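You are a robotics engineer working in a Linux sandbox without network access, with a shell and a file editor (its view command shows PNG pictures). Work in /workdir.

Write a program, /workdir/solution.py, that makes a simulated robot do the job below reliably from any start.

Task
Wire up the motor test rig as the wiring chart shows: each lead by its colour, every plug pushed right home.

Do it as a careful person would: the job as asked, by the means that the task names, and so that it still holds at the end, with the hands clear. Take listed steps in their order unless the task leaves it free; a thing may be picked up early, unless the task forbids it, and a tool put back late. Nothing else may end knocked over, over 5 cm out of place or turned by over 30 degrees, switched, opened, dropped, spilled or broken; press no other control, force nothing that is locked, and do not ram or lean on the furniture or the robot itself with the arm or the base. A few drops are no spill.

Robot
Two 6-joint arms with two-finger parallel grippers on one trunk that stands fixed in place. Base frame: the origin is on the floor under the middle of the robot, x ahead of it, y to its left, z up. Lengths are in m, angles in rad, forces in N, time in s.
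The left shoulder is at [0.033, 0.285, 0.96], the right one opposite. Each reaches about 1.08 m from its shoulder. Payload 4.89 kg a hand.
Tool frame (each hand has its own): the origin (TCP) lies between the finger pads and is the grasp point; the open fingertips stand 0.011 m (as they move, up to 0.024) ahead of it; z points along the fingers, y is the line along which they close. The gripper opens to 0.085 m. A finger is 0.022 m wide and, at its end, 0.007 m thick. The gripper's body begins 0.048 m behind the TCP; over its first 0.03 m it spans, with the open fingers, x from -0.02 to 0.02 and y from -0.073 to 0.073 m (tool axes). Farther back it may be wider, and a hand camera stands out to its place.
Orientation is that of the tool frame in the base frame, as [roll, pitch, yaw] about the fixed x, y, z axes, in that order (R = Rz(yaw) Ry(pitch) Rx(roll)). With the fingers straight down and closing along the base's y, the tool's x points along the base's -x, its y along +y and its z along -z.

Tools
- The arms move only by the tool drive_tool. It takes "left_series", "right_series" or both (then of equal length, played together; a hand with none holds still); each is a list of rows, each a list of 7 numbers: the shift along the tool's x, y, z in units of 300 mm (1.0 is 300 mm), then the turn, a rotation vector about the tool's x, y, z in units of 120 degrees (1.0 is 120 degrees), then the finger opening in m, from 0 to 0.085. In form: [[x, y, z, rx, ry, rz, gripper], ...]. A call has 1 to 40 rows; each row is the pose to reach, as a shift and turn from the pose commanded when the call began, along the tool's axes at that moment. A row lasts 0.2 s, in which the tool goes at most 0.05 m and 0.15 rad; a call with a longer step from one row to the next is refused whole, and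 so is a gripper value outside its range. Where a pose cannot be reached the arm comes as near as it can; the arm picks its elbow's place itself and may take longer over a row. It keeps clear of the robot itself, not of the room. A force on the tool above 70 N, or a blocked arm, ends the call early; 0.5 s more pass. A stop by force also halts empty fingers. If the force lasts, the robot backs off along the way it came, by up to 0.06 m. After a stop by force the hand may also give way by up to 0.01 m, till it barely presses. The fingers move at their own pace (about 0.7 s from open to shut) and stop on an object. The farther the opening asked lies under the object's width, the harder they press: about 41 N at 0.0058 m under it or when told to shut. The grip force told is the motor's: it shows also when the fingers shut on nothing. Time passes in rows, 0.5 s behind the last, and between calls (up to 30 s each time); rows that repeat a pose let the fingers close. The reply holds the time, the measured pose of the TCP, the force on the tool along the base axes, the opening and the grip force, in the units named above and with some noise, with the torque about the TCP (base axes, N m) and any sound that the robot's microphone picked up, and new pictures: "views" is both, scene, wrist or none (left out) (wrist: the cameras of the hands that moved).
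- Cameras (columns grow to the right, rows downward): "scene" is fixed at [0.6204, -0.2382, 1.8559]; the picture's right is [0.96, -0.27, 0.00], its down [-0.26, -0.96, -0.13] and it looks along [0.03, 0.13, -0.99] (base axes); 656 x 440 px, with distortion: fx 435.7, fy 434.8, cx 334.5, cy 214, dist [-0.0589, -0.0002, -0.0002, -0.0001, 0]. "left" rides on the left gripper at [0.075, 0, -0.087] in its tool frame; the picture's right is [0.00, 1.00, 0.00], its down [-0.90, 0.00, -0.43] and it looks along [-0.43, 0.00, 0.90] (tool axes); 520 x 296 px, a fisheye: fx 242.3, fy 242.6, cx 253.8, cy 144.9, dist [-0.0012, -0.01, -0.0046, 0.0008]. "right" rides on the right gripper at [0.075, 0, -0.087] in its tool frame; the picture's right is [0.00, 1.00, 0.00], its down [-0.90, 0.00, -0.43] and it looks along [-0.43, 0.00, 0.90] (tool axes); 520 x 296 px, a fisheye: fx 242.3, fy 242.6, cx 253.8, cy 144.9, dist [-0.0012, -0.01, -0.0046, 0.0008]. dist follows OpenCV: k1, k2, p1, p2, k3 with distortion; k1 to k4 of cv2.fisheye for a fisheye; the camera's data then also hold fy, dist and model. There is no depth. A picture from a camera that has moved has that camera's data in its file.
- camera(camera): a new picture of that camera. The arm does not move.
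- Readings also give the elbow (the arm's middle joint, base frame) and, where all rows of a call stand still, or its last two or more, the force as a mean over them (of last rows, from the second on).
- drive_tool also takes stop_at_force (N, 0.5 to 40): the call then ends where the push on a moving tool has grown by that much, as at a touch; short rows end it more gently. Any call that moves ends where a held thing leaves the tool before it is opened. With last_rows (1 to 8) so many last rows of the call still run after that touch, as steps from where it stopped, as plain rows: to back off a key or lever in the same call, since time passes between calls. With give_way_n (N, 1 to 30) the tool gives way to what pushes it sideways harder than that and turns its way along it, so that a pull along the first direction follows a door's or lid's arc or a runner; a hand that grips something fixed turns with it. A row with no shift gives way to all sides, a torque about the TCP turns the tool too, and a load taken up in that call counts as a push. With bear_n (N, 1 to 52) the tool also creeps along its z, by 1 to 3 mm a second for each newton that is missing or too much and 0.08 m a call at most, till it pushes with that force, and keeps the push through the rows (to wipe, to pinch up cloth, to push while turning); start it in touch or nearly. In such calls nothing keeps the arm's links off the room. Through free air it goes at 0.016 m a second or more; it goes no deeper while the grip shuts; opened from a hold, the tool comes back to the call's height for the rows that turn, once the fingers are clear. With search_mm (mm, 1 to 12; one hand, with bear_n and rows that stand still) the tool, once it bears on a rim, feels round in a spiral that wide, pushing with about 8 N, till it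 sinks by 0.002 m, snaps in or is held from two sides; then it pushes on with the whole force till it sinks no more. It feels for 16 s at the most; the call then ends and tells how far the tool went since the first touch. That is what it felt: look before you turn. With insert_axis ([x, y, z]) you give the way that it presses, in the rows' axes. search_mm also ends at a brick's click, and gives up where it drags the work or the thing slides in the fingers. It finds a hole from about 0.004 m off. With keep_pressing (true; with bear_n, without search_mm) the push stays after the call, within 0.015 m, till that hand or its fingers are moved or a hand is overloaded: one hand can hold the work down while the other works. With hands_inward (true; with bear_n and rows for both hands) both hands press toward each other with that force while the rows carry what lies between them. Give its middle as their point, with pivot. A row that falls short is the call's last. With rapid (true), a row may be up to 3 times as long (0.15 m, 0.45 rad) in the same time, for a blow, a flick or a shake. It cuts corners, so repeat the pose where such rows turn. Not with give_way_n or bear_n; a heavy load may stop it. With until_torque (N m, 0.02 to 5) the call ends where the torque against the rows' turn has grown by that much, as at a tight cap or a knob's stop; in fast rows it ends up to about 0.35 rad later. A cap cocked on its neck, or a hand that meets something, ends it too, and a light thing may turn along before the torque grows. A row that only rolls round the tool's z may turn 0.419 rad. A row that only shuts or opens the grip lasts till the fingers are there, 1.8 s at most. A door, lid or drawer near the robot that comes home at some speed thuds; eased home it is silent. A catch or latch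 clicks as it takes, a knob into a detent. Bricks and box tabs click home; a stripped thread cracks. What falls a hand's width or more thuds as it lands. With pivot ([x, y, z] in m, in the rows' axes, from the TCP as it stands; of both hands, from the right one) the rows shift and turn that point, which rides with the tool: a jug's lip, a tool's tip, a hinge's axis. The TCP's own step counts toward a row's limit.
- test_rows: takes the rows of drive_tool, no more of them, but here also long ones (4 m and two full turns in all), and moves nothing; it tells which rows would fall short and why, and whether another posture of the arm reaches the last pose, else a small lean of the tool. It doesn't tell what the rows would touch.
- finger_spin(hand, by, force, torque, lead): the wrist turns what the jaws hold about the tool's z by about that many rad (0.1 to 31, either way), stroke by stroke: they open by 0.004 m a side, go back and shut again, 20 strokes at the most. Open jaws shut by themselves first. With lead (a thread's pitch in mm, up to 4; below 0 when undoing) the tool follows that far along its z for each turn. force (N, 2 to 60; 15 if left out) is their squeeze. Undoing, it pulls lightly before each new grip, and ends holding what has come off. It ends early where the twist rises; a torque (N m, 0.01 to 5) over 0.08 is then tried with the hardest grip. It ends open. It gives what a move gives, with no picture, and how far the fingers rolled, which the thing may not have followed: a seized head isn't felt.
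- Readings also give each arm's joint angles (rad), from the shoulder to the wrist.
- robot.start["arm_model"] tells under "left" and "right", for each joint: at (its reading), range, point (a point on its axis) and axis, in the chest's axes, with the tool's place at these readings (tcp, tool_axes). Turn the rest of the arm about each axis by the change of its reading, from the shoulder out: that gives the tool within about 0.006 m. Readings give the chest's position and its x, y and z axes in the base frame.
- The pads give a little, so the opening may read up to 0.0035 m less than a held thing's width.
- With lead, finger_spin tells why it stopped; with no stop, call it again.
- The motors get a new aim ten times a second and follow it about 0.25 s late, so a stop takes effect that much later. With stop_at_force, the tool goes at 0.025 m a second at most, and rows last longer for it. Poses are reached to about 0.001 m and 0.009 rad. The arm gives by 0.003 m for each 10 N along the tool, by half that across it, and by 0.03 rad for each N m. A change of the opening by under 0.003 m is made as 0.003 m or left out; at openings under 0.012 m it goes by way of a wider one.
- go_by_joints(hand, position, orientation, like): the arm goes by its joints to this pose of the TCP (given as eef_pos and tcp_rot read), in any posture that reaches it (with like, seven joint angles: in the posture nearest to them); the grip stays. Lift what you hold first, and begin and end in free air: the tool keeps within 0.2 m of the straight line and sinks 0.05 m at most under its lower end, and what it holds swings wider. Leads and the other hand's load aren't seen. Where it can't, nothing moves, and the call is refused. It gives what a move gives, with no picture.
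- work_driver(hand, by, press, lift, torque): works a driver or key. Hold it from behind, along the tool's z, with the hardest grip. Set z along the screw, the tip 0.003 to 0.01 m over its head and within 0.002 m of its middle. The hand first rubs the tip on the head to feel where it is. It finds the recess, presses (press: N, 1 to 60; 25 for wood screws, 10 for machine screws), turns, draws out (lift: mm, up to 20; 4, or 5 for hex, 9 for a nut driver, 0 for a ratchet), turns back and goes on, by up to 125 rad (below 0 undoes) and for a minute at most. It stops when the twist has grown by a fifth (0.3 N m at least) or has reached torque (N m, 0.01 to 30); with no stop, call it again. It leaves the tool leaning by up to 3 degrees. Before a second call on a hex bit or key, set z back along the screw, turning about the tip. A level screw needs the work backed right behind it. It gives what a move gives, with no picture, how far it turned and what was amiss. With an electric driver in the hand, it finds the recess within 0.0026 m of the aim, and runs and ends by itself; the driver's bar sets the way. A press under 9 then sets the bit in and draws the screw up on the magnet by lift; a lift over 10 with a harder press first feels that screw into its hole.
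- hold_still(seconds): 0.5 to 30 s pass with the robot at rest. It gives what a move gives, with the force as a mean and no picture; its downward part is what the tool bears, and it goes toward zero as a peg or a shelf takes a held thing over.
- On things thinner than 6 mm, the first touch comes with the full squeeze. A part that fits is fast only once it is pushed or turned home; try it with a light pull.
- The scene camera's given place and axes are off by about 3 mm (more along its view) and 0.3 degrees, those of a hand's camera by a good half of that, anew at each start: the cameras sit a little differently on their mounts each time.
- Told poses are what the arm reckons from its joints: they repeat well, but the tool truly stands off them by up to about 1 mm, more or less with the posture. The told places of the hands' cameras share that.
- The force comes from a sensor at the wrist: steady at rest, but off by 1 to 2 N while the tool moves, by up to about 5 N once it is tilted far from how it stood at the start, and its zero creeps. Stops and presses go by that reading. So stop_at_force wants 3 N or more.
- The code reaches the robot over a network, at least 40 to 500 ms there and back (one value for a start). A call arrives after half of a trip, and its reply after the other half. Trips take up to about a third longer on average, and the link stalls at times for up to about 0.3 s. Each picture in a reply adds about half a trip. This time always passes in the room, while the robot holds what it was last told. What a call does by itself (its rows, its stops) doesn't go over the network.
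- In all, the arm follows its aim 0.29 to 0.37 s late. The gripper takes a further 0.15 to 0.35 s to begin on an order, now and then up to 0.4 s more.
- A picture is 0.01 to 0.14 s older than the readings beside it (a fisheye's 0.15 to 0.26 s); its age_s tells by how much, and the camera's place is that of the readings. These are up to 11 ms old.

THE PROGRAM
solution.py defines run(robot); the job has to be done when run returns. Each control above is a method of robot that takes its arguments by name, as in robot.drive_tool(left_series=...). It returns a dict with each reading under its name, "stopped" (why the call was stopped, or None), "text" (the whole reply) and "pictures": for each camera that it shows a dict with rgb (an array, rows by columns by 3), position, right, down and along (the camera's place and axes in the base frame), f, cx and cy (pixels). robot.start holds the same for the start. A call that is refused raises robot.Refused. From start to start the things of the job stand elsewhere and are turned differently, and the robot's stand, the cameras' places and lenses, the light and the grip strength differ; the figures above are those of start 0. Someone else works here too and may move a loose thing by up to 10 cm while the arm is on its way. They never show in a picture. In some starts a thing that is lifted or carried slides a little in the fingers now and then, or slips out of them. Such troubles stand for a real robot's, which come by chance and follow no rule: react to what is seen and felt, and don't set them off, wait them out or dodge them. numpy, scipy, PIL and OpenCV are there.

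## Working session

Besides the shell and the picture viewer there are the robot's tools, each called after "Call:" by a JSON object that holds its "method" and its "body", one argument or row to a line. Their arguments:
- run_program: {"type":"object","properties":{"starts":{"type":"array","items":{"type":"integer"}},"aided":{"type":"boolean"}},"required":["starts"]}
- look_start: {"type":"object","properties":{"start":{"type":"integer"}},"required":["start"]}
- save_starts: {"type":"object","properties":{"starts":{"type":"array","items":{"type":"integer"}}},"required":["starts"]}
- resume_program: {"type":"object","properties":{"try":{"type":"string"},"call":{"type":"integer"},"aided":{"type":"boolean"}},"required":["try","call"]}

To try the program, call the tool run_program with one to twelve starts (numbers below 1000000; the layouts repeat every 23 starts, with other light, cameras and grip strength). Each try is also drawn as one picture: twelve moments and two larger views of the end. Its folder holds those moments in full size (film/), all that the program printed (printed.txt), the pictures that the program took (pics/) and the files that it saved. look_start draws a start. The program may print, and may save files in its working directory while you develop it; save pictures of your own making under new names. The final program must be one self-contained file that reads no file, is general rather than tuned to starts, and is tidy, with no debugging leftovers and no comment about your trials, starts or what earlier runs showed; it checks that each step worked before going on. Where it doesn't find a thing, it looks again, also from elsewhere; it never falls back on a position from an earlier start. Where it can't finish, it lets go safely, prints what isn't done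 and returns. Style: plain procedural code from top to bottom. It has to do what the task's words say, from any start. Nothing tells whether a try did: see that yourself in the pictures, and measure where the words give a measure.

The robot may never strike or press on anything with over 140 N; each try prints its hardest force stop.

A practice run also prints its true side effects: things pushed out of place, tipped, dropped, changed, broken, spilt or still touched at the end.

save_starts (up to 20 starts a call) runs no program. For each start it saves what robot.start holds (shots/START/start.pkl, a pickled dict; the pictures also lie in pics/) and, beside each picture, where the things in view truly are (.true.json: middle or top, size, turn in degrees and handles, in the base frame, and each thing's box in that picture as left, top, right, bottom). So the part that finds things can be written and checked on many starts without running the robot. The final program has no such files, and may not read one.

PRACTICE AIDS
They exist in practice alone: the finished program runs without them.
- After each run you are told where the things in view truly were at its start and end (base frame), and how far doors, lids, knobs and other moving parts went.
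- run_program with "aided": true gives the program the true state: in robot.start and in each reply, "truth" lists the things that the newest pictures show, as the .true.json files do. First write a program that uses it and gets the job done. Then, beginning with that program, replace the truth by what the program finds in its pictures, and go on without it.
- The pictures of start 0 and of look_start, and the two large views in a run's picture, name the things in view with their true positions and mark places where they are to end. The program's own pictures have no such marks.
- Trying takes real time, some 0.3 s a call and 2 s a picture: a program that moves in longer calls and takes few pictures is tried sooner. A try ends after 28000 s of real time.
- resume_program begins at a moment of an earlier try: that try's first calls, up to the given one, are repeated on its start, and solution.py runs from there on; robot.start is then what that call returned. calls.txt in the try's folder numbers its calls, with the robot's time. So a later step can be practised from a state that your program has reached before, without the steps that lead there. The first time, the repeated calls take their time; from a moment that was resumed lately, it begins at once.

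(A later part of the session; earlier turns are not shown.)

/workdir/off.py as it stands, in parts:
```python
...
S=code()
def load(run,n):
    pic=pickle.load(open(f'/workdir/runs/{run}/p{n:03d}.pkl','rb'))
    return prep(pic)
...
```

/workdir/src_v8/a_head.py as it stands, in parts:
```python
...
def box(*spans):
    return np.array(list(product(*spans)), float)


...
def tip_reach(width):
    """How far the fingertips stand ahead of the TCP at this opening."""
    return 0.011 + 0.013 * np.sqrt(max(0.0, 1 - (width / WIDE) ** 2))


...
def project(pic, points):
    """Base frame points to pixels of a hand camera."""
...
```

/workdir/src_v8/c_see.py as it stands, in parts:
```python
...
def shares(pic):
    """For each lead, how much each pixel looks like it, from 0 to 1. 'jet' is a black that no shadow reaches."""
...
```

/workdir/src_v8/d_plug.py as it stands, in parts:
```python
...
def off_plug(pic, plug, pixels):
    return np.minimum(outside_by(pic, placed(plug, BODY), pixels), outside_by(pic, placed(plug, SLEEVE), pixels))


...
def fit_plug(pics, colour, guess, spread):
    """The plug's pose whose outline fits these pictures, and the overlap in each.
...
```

View /workdir/tmp/pv.png

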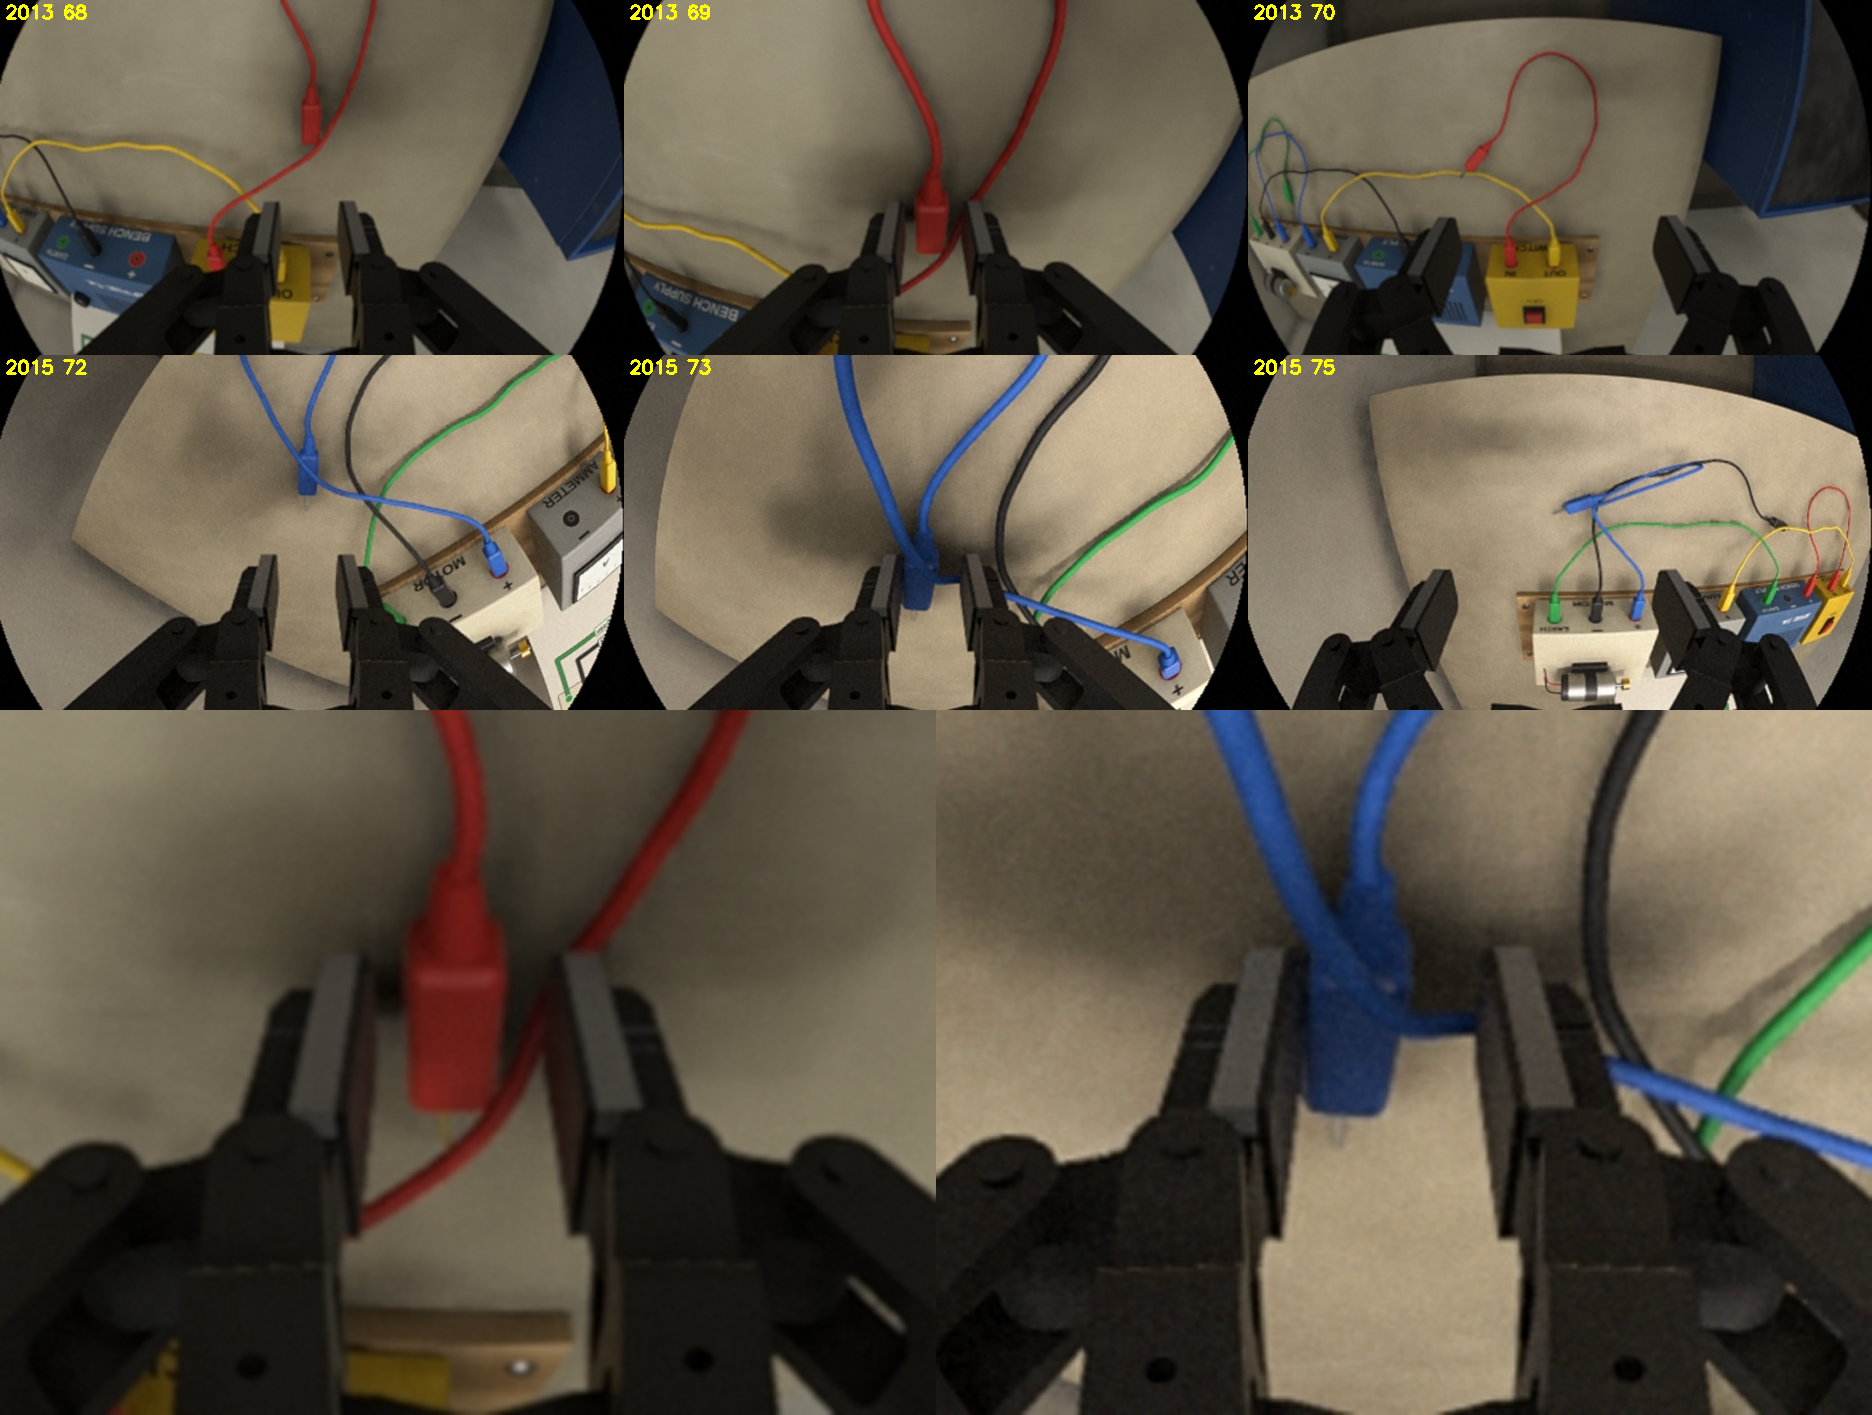

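```bash
cd /workdir && cat > t50.py <<'EOF'
import glob,re,pickle,numpy as np,cv2
from off import *
def cases():
    out=[]
    for d in sorted(glob.glob('runs/0[12][0-9]_*')):
        try: L=open(d+'/log.txt').read().split('\n')
        except: continue
        if int(d[5:8])<12: continue
        for i,l in enumerate(L):
            m=re.match(r'  p(\d+) down (\w) (\w+) \[(.*?)\] ov ([\d.]+)',l)
            if not m: continue
            nxt=[x for x in L[i+1:i+4] if x.startswith('      c') or x.startswith('take')]
            wm=re.search(r' w(0\.\d+)',nxt[0]) if nxt and nxt[0].startswith('      c') else None
            out.append((d[5:],int(m[1]),m[3],np.array(m[4].split(),float),float(m[5]),float(wm[1]) if wm else None))
    return out
def gap_count(pic,seen,top=0.016):
    p,R=pic['tool']; tip=S.tip_reach(pic['width'])
    corners=p+S.box((-0.011,0.011),(-pic['width']/2,pic['width']/2),(tip-0.003,tip-top))@R.T
    mask=np.zeros(pic['clear'].shape,np.uint8)
    cv2.fillConvexPoly(mask,cv2.convexHull(S.project(pic,corners).round().astype(np.int32)),1)
    v,u=np.nonzero((mask>0)&pic['clear']); px=np.c_[u,v]
    off=S.off_plug(pic,seen,px); px=px[off>3]
    return {c:int((S.shares(pic)[c][px[:,1],px[:,0]]>0.5).sum()) for c in ('red','yellow','green','blue','jet','black')},len(px),px
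if __name__=='__main__':
    R=[]
    for run,n,colour,seen,ov,wd in cases():
        pic=load(run,n)
        seen2,ov2=S.fit_plug([pic],colour,seen,[0.01,0.01,0.0001,0.3,0.003])
        c,N,_=gap_count(pic,seen2)
        R.append((run,n,colour,ov,wd,c,N,seen2))
    pickle.dump(R,open('tmp/t50.pkl','wb'))
EOF
OMP_NUM_THREADS=1 python3 t50.py; python3 - <<'EOF'
import pickle,numpy as np
R=pickle.load(open('/workdir/tmp/t50.pkl','rb')); print(len(R))
f=lambda r:max(r[5][c] for c in ('red','yellow','green','blue'))
good=[r for r in R if r[4] and abs(r[4]-0.014)<0.001]
print('good',len(good),'colour pct',np.percentile([f(r) for r in good],[50,90,95,98,99,100]),'jet',np.percentile([r[5]['jet'] for r in good],[50,90,95,98,99,100]),'N',np.percentile([r[6] for r in good],[0,50,100]))
for r in R:
    if not(r[4] and abs(r[4]-0.014)<0.001) or f(r)>5 or r[5]['jet']>40: print(r[0][:3],r[0][9:],r[1],r[2],r[3],r[4],{k:v for k,v in r[5].items() if v})
EOF
```

```text
625
good 611 colour pct [  0.   1.  15.  65. 126. 351.] jet [ 38.  151.  173.  187.8 197.  229. ] N [ 456.  630. 1100.]
012 118 18 black 0.58 0.0141 {'jet': 49, 'black': 165}
012 118 24 black 0.66 0.0141 {'jet': 77, 'black': 189}
012 118 36 red 0.88 0.0141 {'jet': 155, 'black': 172}
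012 118 42 red 0.91 0.0141 {'jet': 158, 'black': 162}
012 118 51 yellow 0.87 0.0141 {'yellow': 11, 'jet': 129, 'black': 85}
012 118 77 blue 0.94 0.0141 {'jet': 68, 'black': 376}
012 121 12 green 0.95 0.014 {'jet': 42, 'black': 140}
012 121 18 black 0.72 0.014 {'jet': 46, 'black': 85}
012 121 24 yellow 0.91 0.014 {'jet': 129, 'black': 208}
012 121 36 yellow 0.88 0.014 {'jet': 47, 'black': 109}
012 121 42 red 0.93 0.014 {'jet': 141, 'black': 195}
012 121 48 red 0.89 0.014 {'jet': 129, 'black': 155}
012 121 67 blue 0.92 0.014 {'jet': 186, 'black': 423}
012 122 18 black 0.55 0.0141 {'jet': 85, 'black': 139}
012 122 27 green 0.95 0.0141 {'jet': 57, 'black': 181}
012 122 45 red 0.96 0.0141 {'jet': 45, 'black': 121}
012 122 60 blue 0.92 0.0141 {'jet': 163, 'black': 365}
012 123 12 yellow 0.9 0.0139 {'jet': 48, 'black': 189}
012 123 18 green 0.94 0.0139 {'jet': 46, 'black': 114}
012 123 45 blue 0.93 0.0139 {'jet': 71, 'black': 284}
012 123 51 yellow 0.87 0.0139 {'jet': 53, 'black': 92}
012 123 71 red 0.87 0.0139 {'jet': 217, 'black': 218}
012 124 24 black 0.6 0.0141 {'jet': 47, 'black': 102}
012 124 48 red 0.91 0.0141 {'red': 1, 'jet': 180, 'black': 153}
012 124 57 green 0.94 0.0141 {'jet': 48, 'black': 59}
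012 124 94 blue 0.88 0.0176 {'blue': 22, 'jet': 29, 'black': 75}
012 124 105 blue 0.94 0.0141 {'jet': 142, 'black': 307}
012 125 12 black 0.7 0.0141 {'jet': 118, 'black': 142}
012 125 36 black 0.67 0.0141 {'yellow': 1, 'jet': 89, 'black': 74}
012 125 42 blue 0.9 0.0141 {'jet': 172, 'black': 281}
012 125 61 red 0.89 0.0141 {'jet': 192, 'black': 229}
012 128 12 black 0.72 0.014 {'jet': 70, 'black': 157}
012 128 42 red 0.89 0.014 {'jet': 178, 'black': 220}
012 128 52 yellow 0.9 0.014 {'jet': 58, 'black': 224}
012 128 58 green 0.92 0.014 {'jet': 91, 'black': 177}
012 128 64 blue 0.94 0.014 {'jet': 53, 'black': 93}
012 128 80 blue 0.93 0.014 {'jet': 134, 'black': 295}
012 130 18 green 0.94 0.014 {'jet': 64, 'black': 126}
012 130 24 black 0.75 0.014 {'jet': 58, 'black': 107}
012 130 42 red 0.93 0.014 {'red': 1, 'jet': 112, 'black': 178}
012 130 52 red 0.9 0.014 {'yellow': 2, 'jet': 181, 'black': 154}
012 130 58 yellow 0.87 0.014 {'yellow': 4, 'jet': 65, 'black': 146}
012 130 64 green 0.94 0.014 {'jet': 71, 'black': 127}
012 132 12 black 0.66 0.014 {'jet': 120, 'black': 178}
012 132 18 green 0.94 0.014 {'jet': 65, 'black': 161}
012 132 24 blue 0.93 0.014 {'jet': 46, 'black': 175}
012 132 42 yellow 0.88 0.014 {'yellow': 9, 'jet': 149, 'black': 130}
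012 132 63 red 0.88 0.014 {'red': 2, 'jet': 197, 'black': 183}
012 133 12 green 0.95 0.0141 {'jet': 65, 'black': 145}
012 133 18 black 0.72 0.0141 {'jet': 53, 'black': 167}
012 133 30 green 0.94 0.0141 {'jet': 49, 'black': 150}
012 133 39 yellow 0.88 0.0141 {'jet': 44, 'black': 155}
012 133 54 red 0.9 0.0141 {'jet': 144, 'black': 163}
012 133 69 blue 0.95 0.0141 {'jet': 61, 'black': 153}
012 135 24 green 0.94 0.014 {'jet': 59, 'black': 134}
012 135 30 black 0.72 0.014 {'jet': 93, 'black': 183}
012 135 48 red 0.9 0.014 {'jet': 155, 'black': 166}
012 135 54 green 0.93 0.014 {'jet': 57, 'black': 130}
012 135 89 blue 0.95 0.014 {'jet': 76, 'black': 91}
012 136 12 black 0.63 0.0139 {'jet': 96, 'black': 161}
012 136 38 green 0.93 0.0139 {'jet': 51, 'black': 354}
012 136 65 yellow 0.88 0.0139 {'jet': 55, 'black': 158}
012 136 71 red 0.92 0.0139 {'jet': 170, 'black': 278}
012 136 77 red 0.92 0.0139 {'jet': 203, 'black': 271}
014 118 12 black 0.63 0.0141 {'jet': 76, 'black': 198}
015 141 12 black 0.59 0.0141 {'jet': 65, 'black': 154}
015 141 48 red 0.9 0.0141 {'red': 1, 'jet': 175, 'black': 200}
015 141 54 red 0.92 0.0141 {'jet': 168, 'black': 215}
015 141 63 yellow 0.88 0.0141 {'yellow': 1, 'jet': 122, 'black': 111}
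015 141 69 blue 0.94 0.0141 {'jet': 144, 'black': 368}
015 145 39 blue 0.93 0.0141 {'jet': 162, 'black': 269}
015 145 49 green 0.95 0.0141 {'jet': 106, 'black': 296}
015 145 55 black 0.74 0.0141 {'green': 85, 'jet': 14, 'black': 92}
015 146 18 green 0.94 0.0139 {'jet': 64, 'black': 146}
015 146 36 black 0.7 0.0139 {'jet': 48, 'black': 169}
015 146 42 yellow 0.88 0.0139 {'jet': 73, 'black': 166}
015 146 63 red 0.87 0.0139 {'jet': 164, 'black': 135}
015 147 12 yellow 0.92 0.014 {'jet': 61, 'black': 179}
015 147 30 green 0.93 0.014 {'yellow': 2, 'jet': 72, 'black': 217}
015 147 48 red 0.95 0.014 {'jet': 89, 'black': 234}
015 147 54 red 0.93 0.014 {'jet': 139, 'black': 250}
015 147 60 blue 0.94 0.014 {'jet': 84, 'black': 125}
015 148 36 blue 0.93 0.014 {'jet': 187, 'black': 344}
015 148 42 black 0.72 0.014 {'jet': 47, 'black': 190}
015 148 63 red 0.87 0.014 {'jet': 135, 'black': 160}
015 148 69 red 0.88 0.014 {'jet': 174, 'black': 171}
015 149 30 green 0.93 0.014 {'jet': 64, 'black': 258}
015 149 36 black 0.69 0.014 {'green': 88, 'jet': 37, 'black': 154}
015 149 60 red 0.87 0.014 {'jet': 229, 'black': 223}
015 149 66 blue 0.89 0.014 {'jet': 207, 'black': 332}
015 151 18 green 0.95 0.014 {'jet': 67, 'black': 143}
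015 151 24 blue 0.94 0.014 {'jet': 47, 'black': 66}
015 151 36 black 0.7 0.014 {'jet': 76, 'black': 165}
015 151 63 red 0.87 0.014 {'jet': 179, 'black': 186}
015 151 69 blue 0.94 0.014 {'jet': 80, 'black': 259}
015 153 12 black 0.68 0.0139 {'jet': 48, 'black': 164}
015 153 18 green 0.93 0.0139 {'jet': 64, 'black': 196}
015 153 24 blue 0.95 0.0139 {'jet': 71, 'black': 291}
015 153 36 black 0.64 0.0139 {'green': 23, 'jet': 55, 'black': 211}
015 153 48 red 0.95 0.0139 {'jet': 108, 'black': 265}
015 153 60 red 0.9 0.0139 {'jet': 159, 'black': 209}
015 153 66 blue 0.94 0.0139 {'jet': 74, 'black': 401}
015 155 12 black 0.53 0.014 {'jet': 64, 'black': 161}
015 155 24 green 0.87 0.014 {'jet': 88, 'black': 119}
015 155 57 red 0.88 0.014 {'jet': 174, 'black': 207}
015 155 72 blue 0.85 0.014 {'jet': 127, 'black': 234}
015 156 18 black 0.71 0.014 {'jet': 94, 'black': 174}
015 156 39 green 0.95 0.014 {'jet': 79, 'black': 103}
015 156 45 green 0.93 0.014 {'jet': 67, 'black': 289}
015 156 66 red 0.89 0.014 {'red': 1, 'jet': 120, 'black': 124}
015 158 36 black 0.8 0.014 {'jet': 50, 'black': 14}
015 158 47 green 0.94 0.014 {'jet': 57, 'black': 143}
015 158 53 black 0.55 0.0195 {'yellow': 23, 'jet': 11, 'black': 67}
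015 158 64 red 0.89 0.014 {'jet': 174, 'black': 120}
015 158 79 blue 0.9 0.014 {'jet': 55, 'black': 236}
015 159 36 green 0.93 0.0139 {'jet': 156, 'black': 124}
015 159 60 red 0.92 0.0139 {'yellow': 1, 'jet': 140, 'black': 159}
015 159 66 red 0.91 0.0139 {'yellow': 4, 'jet': 164, 'black': 131}
019 161 18 yellow 0.9 0.0139 {'jet': 147, 'black': 209}
019 161 27 yellow 0.86 0.0139 {'yellow': 6, 'jet': 7, 'black': 97}
019 161 33 red 0.93 0.0139 {'jet': 72, 'black': 217}
019 161 45 red 0.86 0.0139 {'red': 1, 'yellow': 1, 'jet': 172, 'black': 174}
019 161 73 blue 0.92 0.0139 {'jet': 88, 'black': 334}
019 162 12 green 0.95 0.0139 {'jet': 50, 'black': 116}
019 162 18 black 0.67 0.0139 {'jet': 41, 'black': 157}
019 162 24 red 0.92 0.0139 {'yellow': 197, 'jet': 5, 'black': 153}
019 162 34 red 0.94 0.0139 {'jet': 82, 'black': 110}
019 162 44 black 0.71 0.0139 {'red': 1, 'yellow': 35, 'jet': 83, 'black': 192}
019 162 62 blue 0.91 0.0139 {'jet': 129, 'black': 146}
019 162 79 green 0.94 0.0139 {'jet': 81, 'black': 149}
019 162 85 blue 0.92 0.0139 {'green': 103, 'jet': 61, 'black': 79}
019 163 12 green 0.95 0.014 {'jet': 59, 'black': 104}
019 163 24 yellow 0.93 0.014 {'jet': 71, 'black': 218}
019 163 36 yellow 0.88 0.014 {'jet': 85, 'black': 98}
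019 163 42 red 0.93 0.014 {'jet': 130, 'black': 218}
019 163 48 red 0.91 0.014 {'red': 1, 'jet': 147, 'black': 173}
019 163 66 blue 0.91 0.014 {'jet': 165, 'black': 452}
019 165 24 blue 0.92 0.0139 {'jet': 58, 'black': 140}
019 165 30 blue 0.83 0.0139 {'jet': 169, 'black': 156}
019 165 42 black 0.78 0.0139 {'yellow': 1, 'jet': 45, 'black': 85}
019 165 66 red 0.9 0.0139 {'jet': 170, 'black': 145}
019 166 12 green 0.93 0.014 {'jet': 63, 'black': 178}
019 166 18 black 0.76 0.014 {'jet': 62, 'black': 102}
019 166 24 yellow 0.91 0.014 {'jet': 72, 'black': 187}
019 166 55 green 0.93 0.014 {'jet': 58, 'black': 83}
019 166 61 red 0.91 0.014 {'jet': 149, 'black': 235}
019 167 24 yellow 0.91 0.0139 {'jet': 81, 'black': 217}
019 167 42 red 0.93 0.0139 {'jet': 122, 'black': 216}
019 167 54 red 0.89 0.0139 {'red': 1, 'jet': 111, 'black': 241}
019 167 66 blue 0.92 0.0139 {'jet': 144, 'black': 374}
019 173 12 green 0.94 0.0139 {'yellow': 2, 'jet': 80, 'black': 147}
019 173 18 black 0.69 0.0139 {'jet': 70, 'black': 149}
019 173 24 yellow 0.89 0.0139 {'red': 1, 'jet': 157, 'black': 172}
019 173 36 yellow 0.88 0.0139 {'jet': 87, 'black': 83}
019 173 48 red 0.86 0.0139 {'jet': 155, 'black': 233}
019 173 54 green 0.87 0.0139 {'jet': 59, 'black': 108}
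019 173 63 blue 0.95 0.0139 {'jet': 44, 'black': 156}
019 173 69 blue 0.92 0.0139 {'yellow': 1, 'jet': 179, 'black': 329}
019 175 18 black 0.65 0.014 {'jet': 51, 'black': 177}
019 175 30 black 0.56 0.014 {'yellow': 2, 'jet': 42, 'black': 33}
019 175 36 yellow 0.92 0.014 {'yellow': 9, 'jet': 65, 'black': 186}
019 175 42 yellow 0.91 0.014 {'jet': 45, 'black': 179}
019 175 61 red 0.88 0.014 {'red': 3, 'jet': 175, 'black': 160}
019 175 76 blue 0.93 0.014 {'jet': 151, 'black': 302}
019 177 12 green 0.94 0.014 {'jet': 68, 'black': 210}
019 177 30 green 0.95 0.014 {'jet': 66, 'black': 201}
019 177 42 red 0.9 0.014 {'jet': 159, 'black': 217}
019 177 49 yellow 0.87 0.014 {'yellow': 2, 'jet': 133, 'black': 110}
019 177 55 red 0.92 0.014 {'jet': 178, 'black': 172}
019 177 67 blue 0.92 0.014 {'jet': 74, 'black': 332}
019 179 42 green 0.95 0.014 {'jet': 71, 'black': 169}
019 179 48 red 0.91 0.014 {'jet': 151, 'black': 149}
019 179 54 green 0.95 0.014 {'jet': 107, 'black': 323}
019 180 18 black 0.62 0.0141 {'jet': 112, 'black': 162}
019 180 40 green 0.95 0.0141 {'jet': 70, 'black': 96}
019 180 61 blue 0.89 0.0141 {'jet': 193, 'black': 312}
019 180 67 red 0.8 0.0192 {'red': 54, 'jet': 22, 'black': 202}
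019 180 73 red 0.89 0.0141 {'jet': 165, 'black': 244}
019 183 12 black 0.75 0.014 {'jet': 49, 'black': 98}
019 183 18 green 0.93 0.014 {'jet': 41, 'black': 131}
019 183 24 green 0.93 0.014 {'jet': 82, 'black': 198}
019 183 48 yellow 0.87 0.014 {'yellow': 14, 'jet': 180, 'black': 95}
019 183 57 red 0.89 0.014 {'red': 1, 'jet': 163, 'black': 178}
019 183 63 blue 0.95 0.014 {'jet': 81, 'black': 175}
019 183 69 blue 0.89 0.014 {'jet': 190, 'black': 333}
023 1009 4 red 0.89 0.014 {'red': 4, 'jet': 125, 'black': 160}
023 1009 19 green 0.83 0.014 {'jet': 65, 'black': 140}
023 1009 28 blue 0.94 0.014 {'green': 52, 'jet': 27, 'black': 219}
023 1009 34 blue 0.9 0.014 {'jet': 99, 'black': 263}
024 1012 18 yellow 0.9 0.014 {'jet': 135, 'black': 155}
024 1012 27 yellow 0.86 0.014 {'jet': 126, 'black': 98}
024 1012 33 red 0.91 0.014 {'jet': 197, 'black': 176}
024 1012 39 red 0.86 0.014 {'red': 1, 'jet': 144, 'black': 190}
024 1012 51 green 0.95 0.014 {'jet': 58, 'black': 46}
024 1012 68 blue 0.93 0.014 {'jet': 58, 'black': 190}
024 1013 12 green 0.95 0.014 {'jet': 48, 'black': 150}
024 1013 24 red 0.91 0.014 {'yellow': 157, 'jet': 62, 'black': 59}
024 1013 34 red 0.92 0.014 {'jet': 126, 'black': 202}
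024 1013 40 yellow 0.9 0.0144 {'yellow': 1, 'jet': 87, 'black': 178}
024 1013 55 black 0.49 None {'jet': 81, 'black': 126}
024 1013 78 blue 0.91 0.014 {'jet': 106, 'black': 311}
024 1014 12 green 0.95 0.014 {'jet': 63, 'black': 140}
024 1014 18 black 0.74 0.014 {'jet': 60, 'black': 138}
024 1014 24 yellow 0.91 0.014 {'jet': 55, 'black': 161}
024 1014 36 yellow 0.88 0.014 {'yellow': 1, 'jet': 71, 'black': 113}
024 1014 42 red 0.94 0.014 {'jet': 61, 'black': 188}
024 1014 48 red 0.93 0.014 {'jet': 133, 'black': 160}
024 1014 60 blue 0.95 0.014 {'jet': 44, 'black': 54}
024 1014 66 blue 0.93 0.014 {'jet': 158, 'black': 362}
024 1015 42 red 0.88 0.014 {'jet': 178, 'black': 206}
024 1015 48 red 0.9 0.014 {'jet': 178, 'black': 216}
024 1015 69 blue 0.93 0.014 {'jet': 82, 'black': 370}
024 1016 24 blue 0.95 0.014 {'jet': 65, 'black': 148}
024 1016 36 green 0.92 0.014 {'jet': 76, 'black': 153}
024 1016 42 black 0.74 0.014 {'jet': 48, 'black': 156}
024 1016 54 yellow 0.86 0.014 {'yellow': 26, 'jet': 63, 'black': 62}
024 1016 66 red 0.9 0.014 {'jet': 191, 'black': 207}
024 1017 18 black 0.73 0.0139 {'jet': 66, 'black': 162}
024 1017 24 yellow 0.89 0.0139 {'jet': 127, 'black': 173}
024 1017 51 red 0.92 0.0139 {'jet': 151, 'black': 163}
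024 1017 57 green 0.94 0.0139 {'jet': 80, 'black': 155}
024 1017 66 blue 0.95 0.0139 {'jet': 60, 'black': 109}
024 1018 18 black 0.72 0.014 {'jet': 53, 'black': 154}
024 1018 24 yellow 0.91 0.014 {'jet': 139, 'black': 166}
024 1018 36 yellow 0.88 0.014 {'jet': 125, 'black': 81}
024 1018 42 red 0.93 0.014 {'jet': 154, 'black': 211}
024 1018 48 red 0.88 0.014 {'jet': 139, 'black': 187}
024 1018 66 blue 0.9 0.014 {'jet': 155, 'black': 360}
024 1019 18 black 0.58 0.014 {'jet': 69, 'black': 121}
024 1019 24 green 0.95 0.014 {'jet': 42, 'black': 145}
024 1019 56 green 0.41 None {'blue': 266, 'black': 51}
024 1020 12 black 0.69 0.014 {'jet': 51, 'black': 166}
024 1020 18 green 0.95 0.014 {'jet': 61, 'black': 159}
024 1020 42 yellow 0.89 0.014 {'jet': 95, 'black': 153}
024 1020 63 red 0.88 0.014 {'jet': 178, 'black': 185}
024 1021 24 green 0.92 0.0139 {'jet': 92, 'black': 120}
024 1021 30 green 0.9 0.0139 {'red': 1, 'yellow': 1, 'jet': 101, 'black': 140}
024 1021 48 red 0.9 0.0139 {'jet': 46, 'black': 126}
024 1021 60 red 0.91 0.0139 {'jet': 188, 'black': 241}
024 1022 12 green 0.94 0.0139 {'jet': 50, 'black': 86}
024 1022 24 black 0.69 0.0139 {'jet': 112, 'black': 169}
024 1022 50 blue 0.94 0.0139 {'jet': 131, 'black': 306}
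024 1022 71 red 0.86 0.0139 {'red': 42, 'jet': 36, 'black': 106}
024 1022 77 red 0.91 0.0139 {'yellow': 2, 'jet': 125, 'black': 111}
024 1032 12 yellow 0.86 0.014 {'jet': 64, 'black': 86}
024 1032 18 red 0.89 0.014 {'jet': 58, 'black': 170}
024 1032 30 black 0.69 0.014 {'jet': 68, 'black': 163}
024 1032 42 red 0.89 0.014 {'jet': 70, 'black': 193}
024 1032 69 blue 0.94 0.014 {'green': 37, 'jet': 19, 'black': 161}
024 1032 75 blue 0.85 0.014 {'jet': 126, 'black': 261}
025 2001 12 green 0.94 0.0141 {'jet': 55, 'black': 58}
025 2001 18 black 0.74 0.0141 {'jet': 50, 'black': 127}
025 2001 24 red 0.89 0.0141 {'jet': 116, 'black': 188}
025 2001 34 red 0.89 0.0141 {'red': 1, 'jet': 164, 'black': 148}
025 2001 49 yellow 0.89 0.0141 {'yellow': 5, 'jet': 114, 'black': 110}
025 2001 55 blue 0.91 0.0141 {'yellow': 4, 'jet': 43, 'black': 61}
025 2001 61 blue 0.79 0.0141 {'yellow': 1, 'jet': 94, 'black': 63}
025 2001 67 green 0.9 0.0141 {'yellow': 4, 'jet': 51, 'black': 135}
025 2001 76 black 0.66 0.0141 {'green': 15, 'jet': 18, 'black': 35}
025 2003 12 green 0.94 0.014 {'jet': 61, 'black': 149}
025 2003 42 red 0.95 0.014 {'jet': 85, 'black': 219}
025 2003 51 red 0.92 0.014 {'jet': 182, 'black': 118}
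025 2005 42 red 0.91 0.0141 {'red': 1, 'jet': 155, 'black': 139}
025 2005 58 green 0.88 0.0141 {'green': 17, 'black': 159}
025 2005 67 green 0.78 0.0141 {'yellow': 6, 'jet': 90, 'black': 93}
025 2007 12 yellow 0.9 0.014 {'jet': 111, 'black': 164}
025 2007 18 yellow 0.88 0.014 {'jet': 98, 'black': 85}
025 2007 24 red 0.93 0.014 {'jet': 119, 'black': 190}
025 2007 45 blue 0.88 0.0147 {'blue': 156, 'black': 395}
025 2007 56 red 0.91 0.014 {'jet': 198, 'black': 190}
025 2007 62 black 0.62 0.014 {'yellow': 56, 'jet': 26, 'black': 156}
025 2007 68 green 0.89 0.014 {'blue': 32, 'jet': 2, 'black': 61}
025 2007 80 blue 0.86 0.014 {'green': 126, 'black': 44}
025 2009 12 blue 0.94 0.014 {'jet': 49, 'black': 131}
025 2009 18 blue 0.81 0.014 {'blue': 18, 'jet': 5, 'black': 153}
025 2009 49 red 0.96 0.014 {'yellow': 75, 'black': 201}
025 2009 61 yellow 0.91 0.014 {'jet': 44, 'black': 221}
025 2009 70 green 0.95 0.014 {'jet': 54, 'black': 199}
025 2011 18 black 0.7 0.014 {'yellow': 65, 'jet': 54, 'black': 127}
025 2011 36 red 0.88 0.014 {'jet': 64, 'black': 189}
025 2011 52 green 0.92 0.014 {'jet': 72, 'black': 101}
025 2011 70 blue 0.93 0.014 {'jet': 170, 'black': 243}
025 2013 12 green 0.95 0.0141 {'jet': 48, 'black': 218}
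025 2013 18 yellow 0.88 0.0141 {'jet': 42, 'black': 97}
025 2013 57 blue 0.92 0.0141 {'jet': 156, 'black': 413}
025 2013 69 red 0.83 0.0 {'red': 149, 'jet': 47, 'black': 143}
025 2013 73 red 0.95 0.0141 {'yellow': 59, 'jet': 74, 'black': 269}
025 2015 18 red 0.86 0.0139 {'jet': 143, 'black': 166}
025 2015 45 green 0.95 0.0139 {'jet': 59, 'black': 154}
025 2015 51 blue 0.89 0.0177 {'blue': 25, 'jet': 6, 'black': 61}
025 2015 55 blue 0.8 0.0139 {'blue': 195, 'black': 186}
025 2015 67 yellow 0.9 0.0139 {'jet': 110, 'black': 134}
025 2015 73 blue 0.84 0.0 {'blue': 108, 'black': 266}
025 2015 77 blue 0.8 0.0139 {'blue': 351, 'black': 225}
025 2015 82 blue 0.95 0.0139 {'green': 65, 'jet': 19, 'black': 167}
025 2015 88 black 0.51 0.0139 {'yellow': 126, 'black': 24}
025 2017 21 red 0.89 0.014 {'jet': 125, 'black': 190}
025 2017 27 green 0.92 0.014 {'jet': 60, 'black': 165}
025 2017 37 blue 0.87 0.014 {'blue': 45, 'jet': 67, 'black': 119}
025 2017 49 yellow 0.88 0.014 {'jet': 47, 'black': 143}
025 2017 74 red 0.87 0.014 {'jet': 105, 'black': 253}
025 2019 12 black 0.69 0.0139 {'jet': 50, 'black': 164}
025 2019 30 red 0.81 0.0139 {'red': 58, 'black': 173}
025 2019 45 blue 0.96 0.0139 {'red': 1, 'jet': 65, 'black': 91}
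025 2019 54 blue 0.92 0.0139 {'jet': 151, 'black': 299}
025 2019 70 green 0.83 None {'jet': 50, 'black': 135}
025 2021 12 yellow 0.88 0.0141 {'yellow': 1, 'jet': 104, 'black': 152}
025 2021 18 green 0.94 0.0141 {'jet': 57, 'black': 77}
025 2021 30 red 0.89 0.0141 {'red': 4, 'jet': 214, 'black': 241}
025 2021 36 green 0.94 0.0141 {'jet': 71, 'black': 129}
025 2021 51 black 0.73 0.0141 {'green': 60, 'jet': 52, 'black': 145}
025 2021 57 blue 0.92 0.0141 {'jet': 70, 'black': 189}
025 2021 95 black 0.57 0.0191 {'yellow': 68, 'green': 19, 'jet': 22, 'black': 63}
025 2021 110 black 0.64 0.0141 {'yellow': 1, 'jet': 69, 'black': 95}
025 2021 117 blue 0.93 None {'blue': 10, 'jet': 259, 'black': 531}
025 2023 21 blue 0.79 0.0175 {'blue': 6, 'jet': 77, 'black': 81}
025 2023 30 blue 0.95 0.0139 {'jet': 121, 'black': 331}
025 2023 36 green 0.95 0.0139 {'blue': 50, 'black': 305}
025 2023 42 green 0.94 0.0139 {'jet': 42, 'black': 157}
025 2023 48 black 0.65 0.0139 {'jet': 119, 'black': 192}
025 2023 63 black 0.72 0.0139 {'jet': 59, 'black': 192}
025 2023 69 red 0.9 None {'jet': 123, 'black': 199}
025 2023 73 red 0.92 None {'jet': 46, 'black': 159}
025 2023 77 red 0.92 0.0139 {'jet': 123, 'black': 146}
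025 2023 86 yellow 0.89 0.0139 {'jet': 119, 'black': 118}
025 2023 95 blue 0.67 0.0145 {'green': 68, 'blue': 240, 'jet': 17, 'black': 220}
025 2023 104 blue 0.87 0.0139 {'blue': 15, 'jet': 23, 'black': 211}
025 2023 109 blue 0.84 0.0145 {'green': 16, 'blue': 41, 'black': 220}
```

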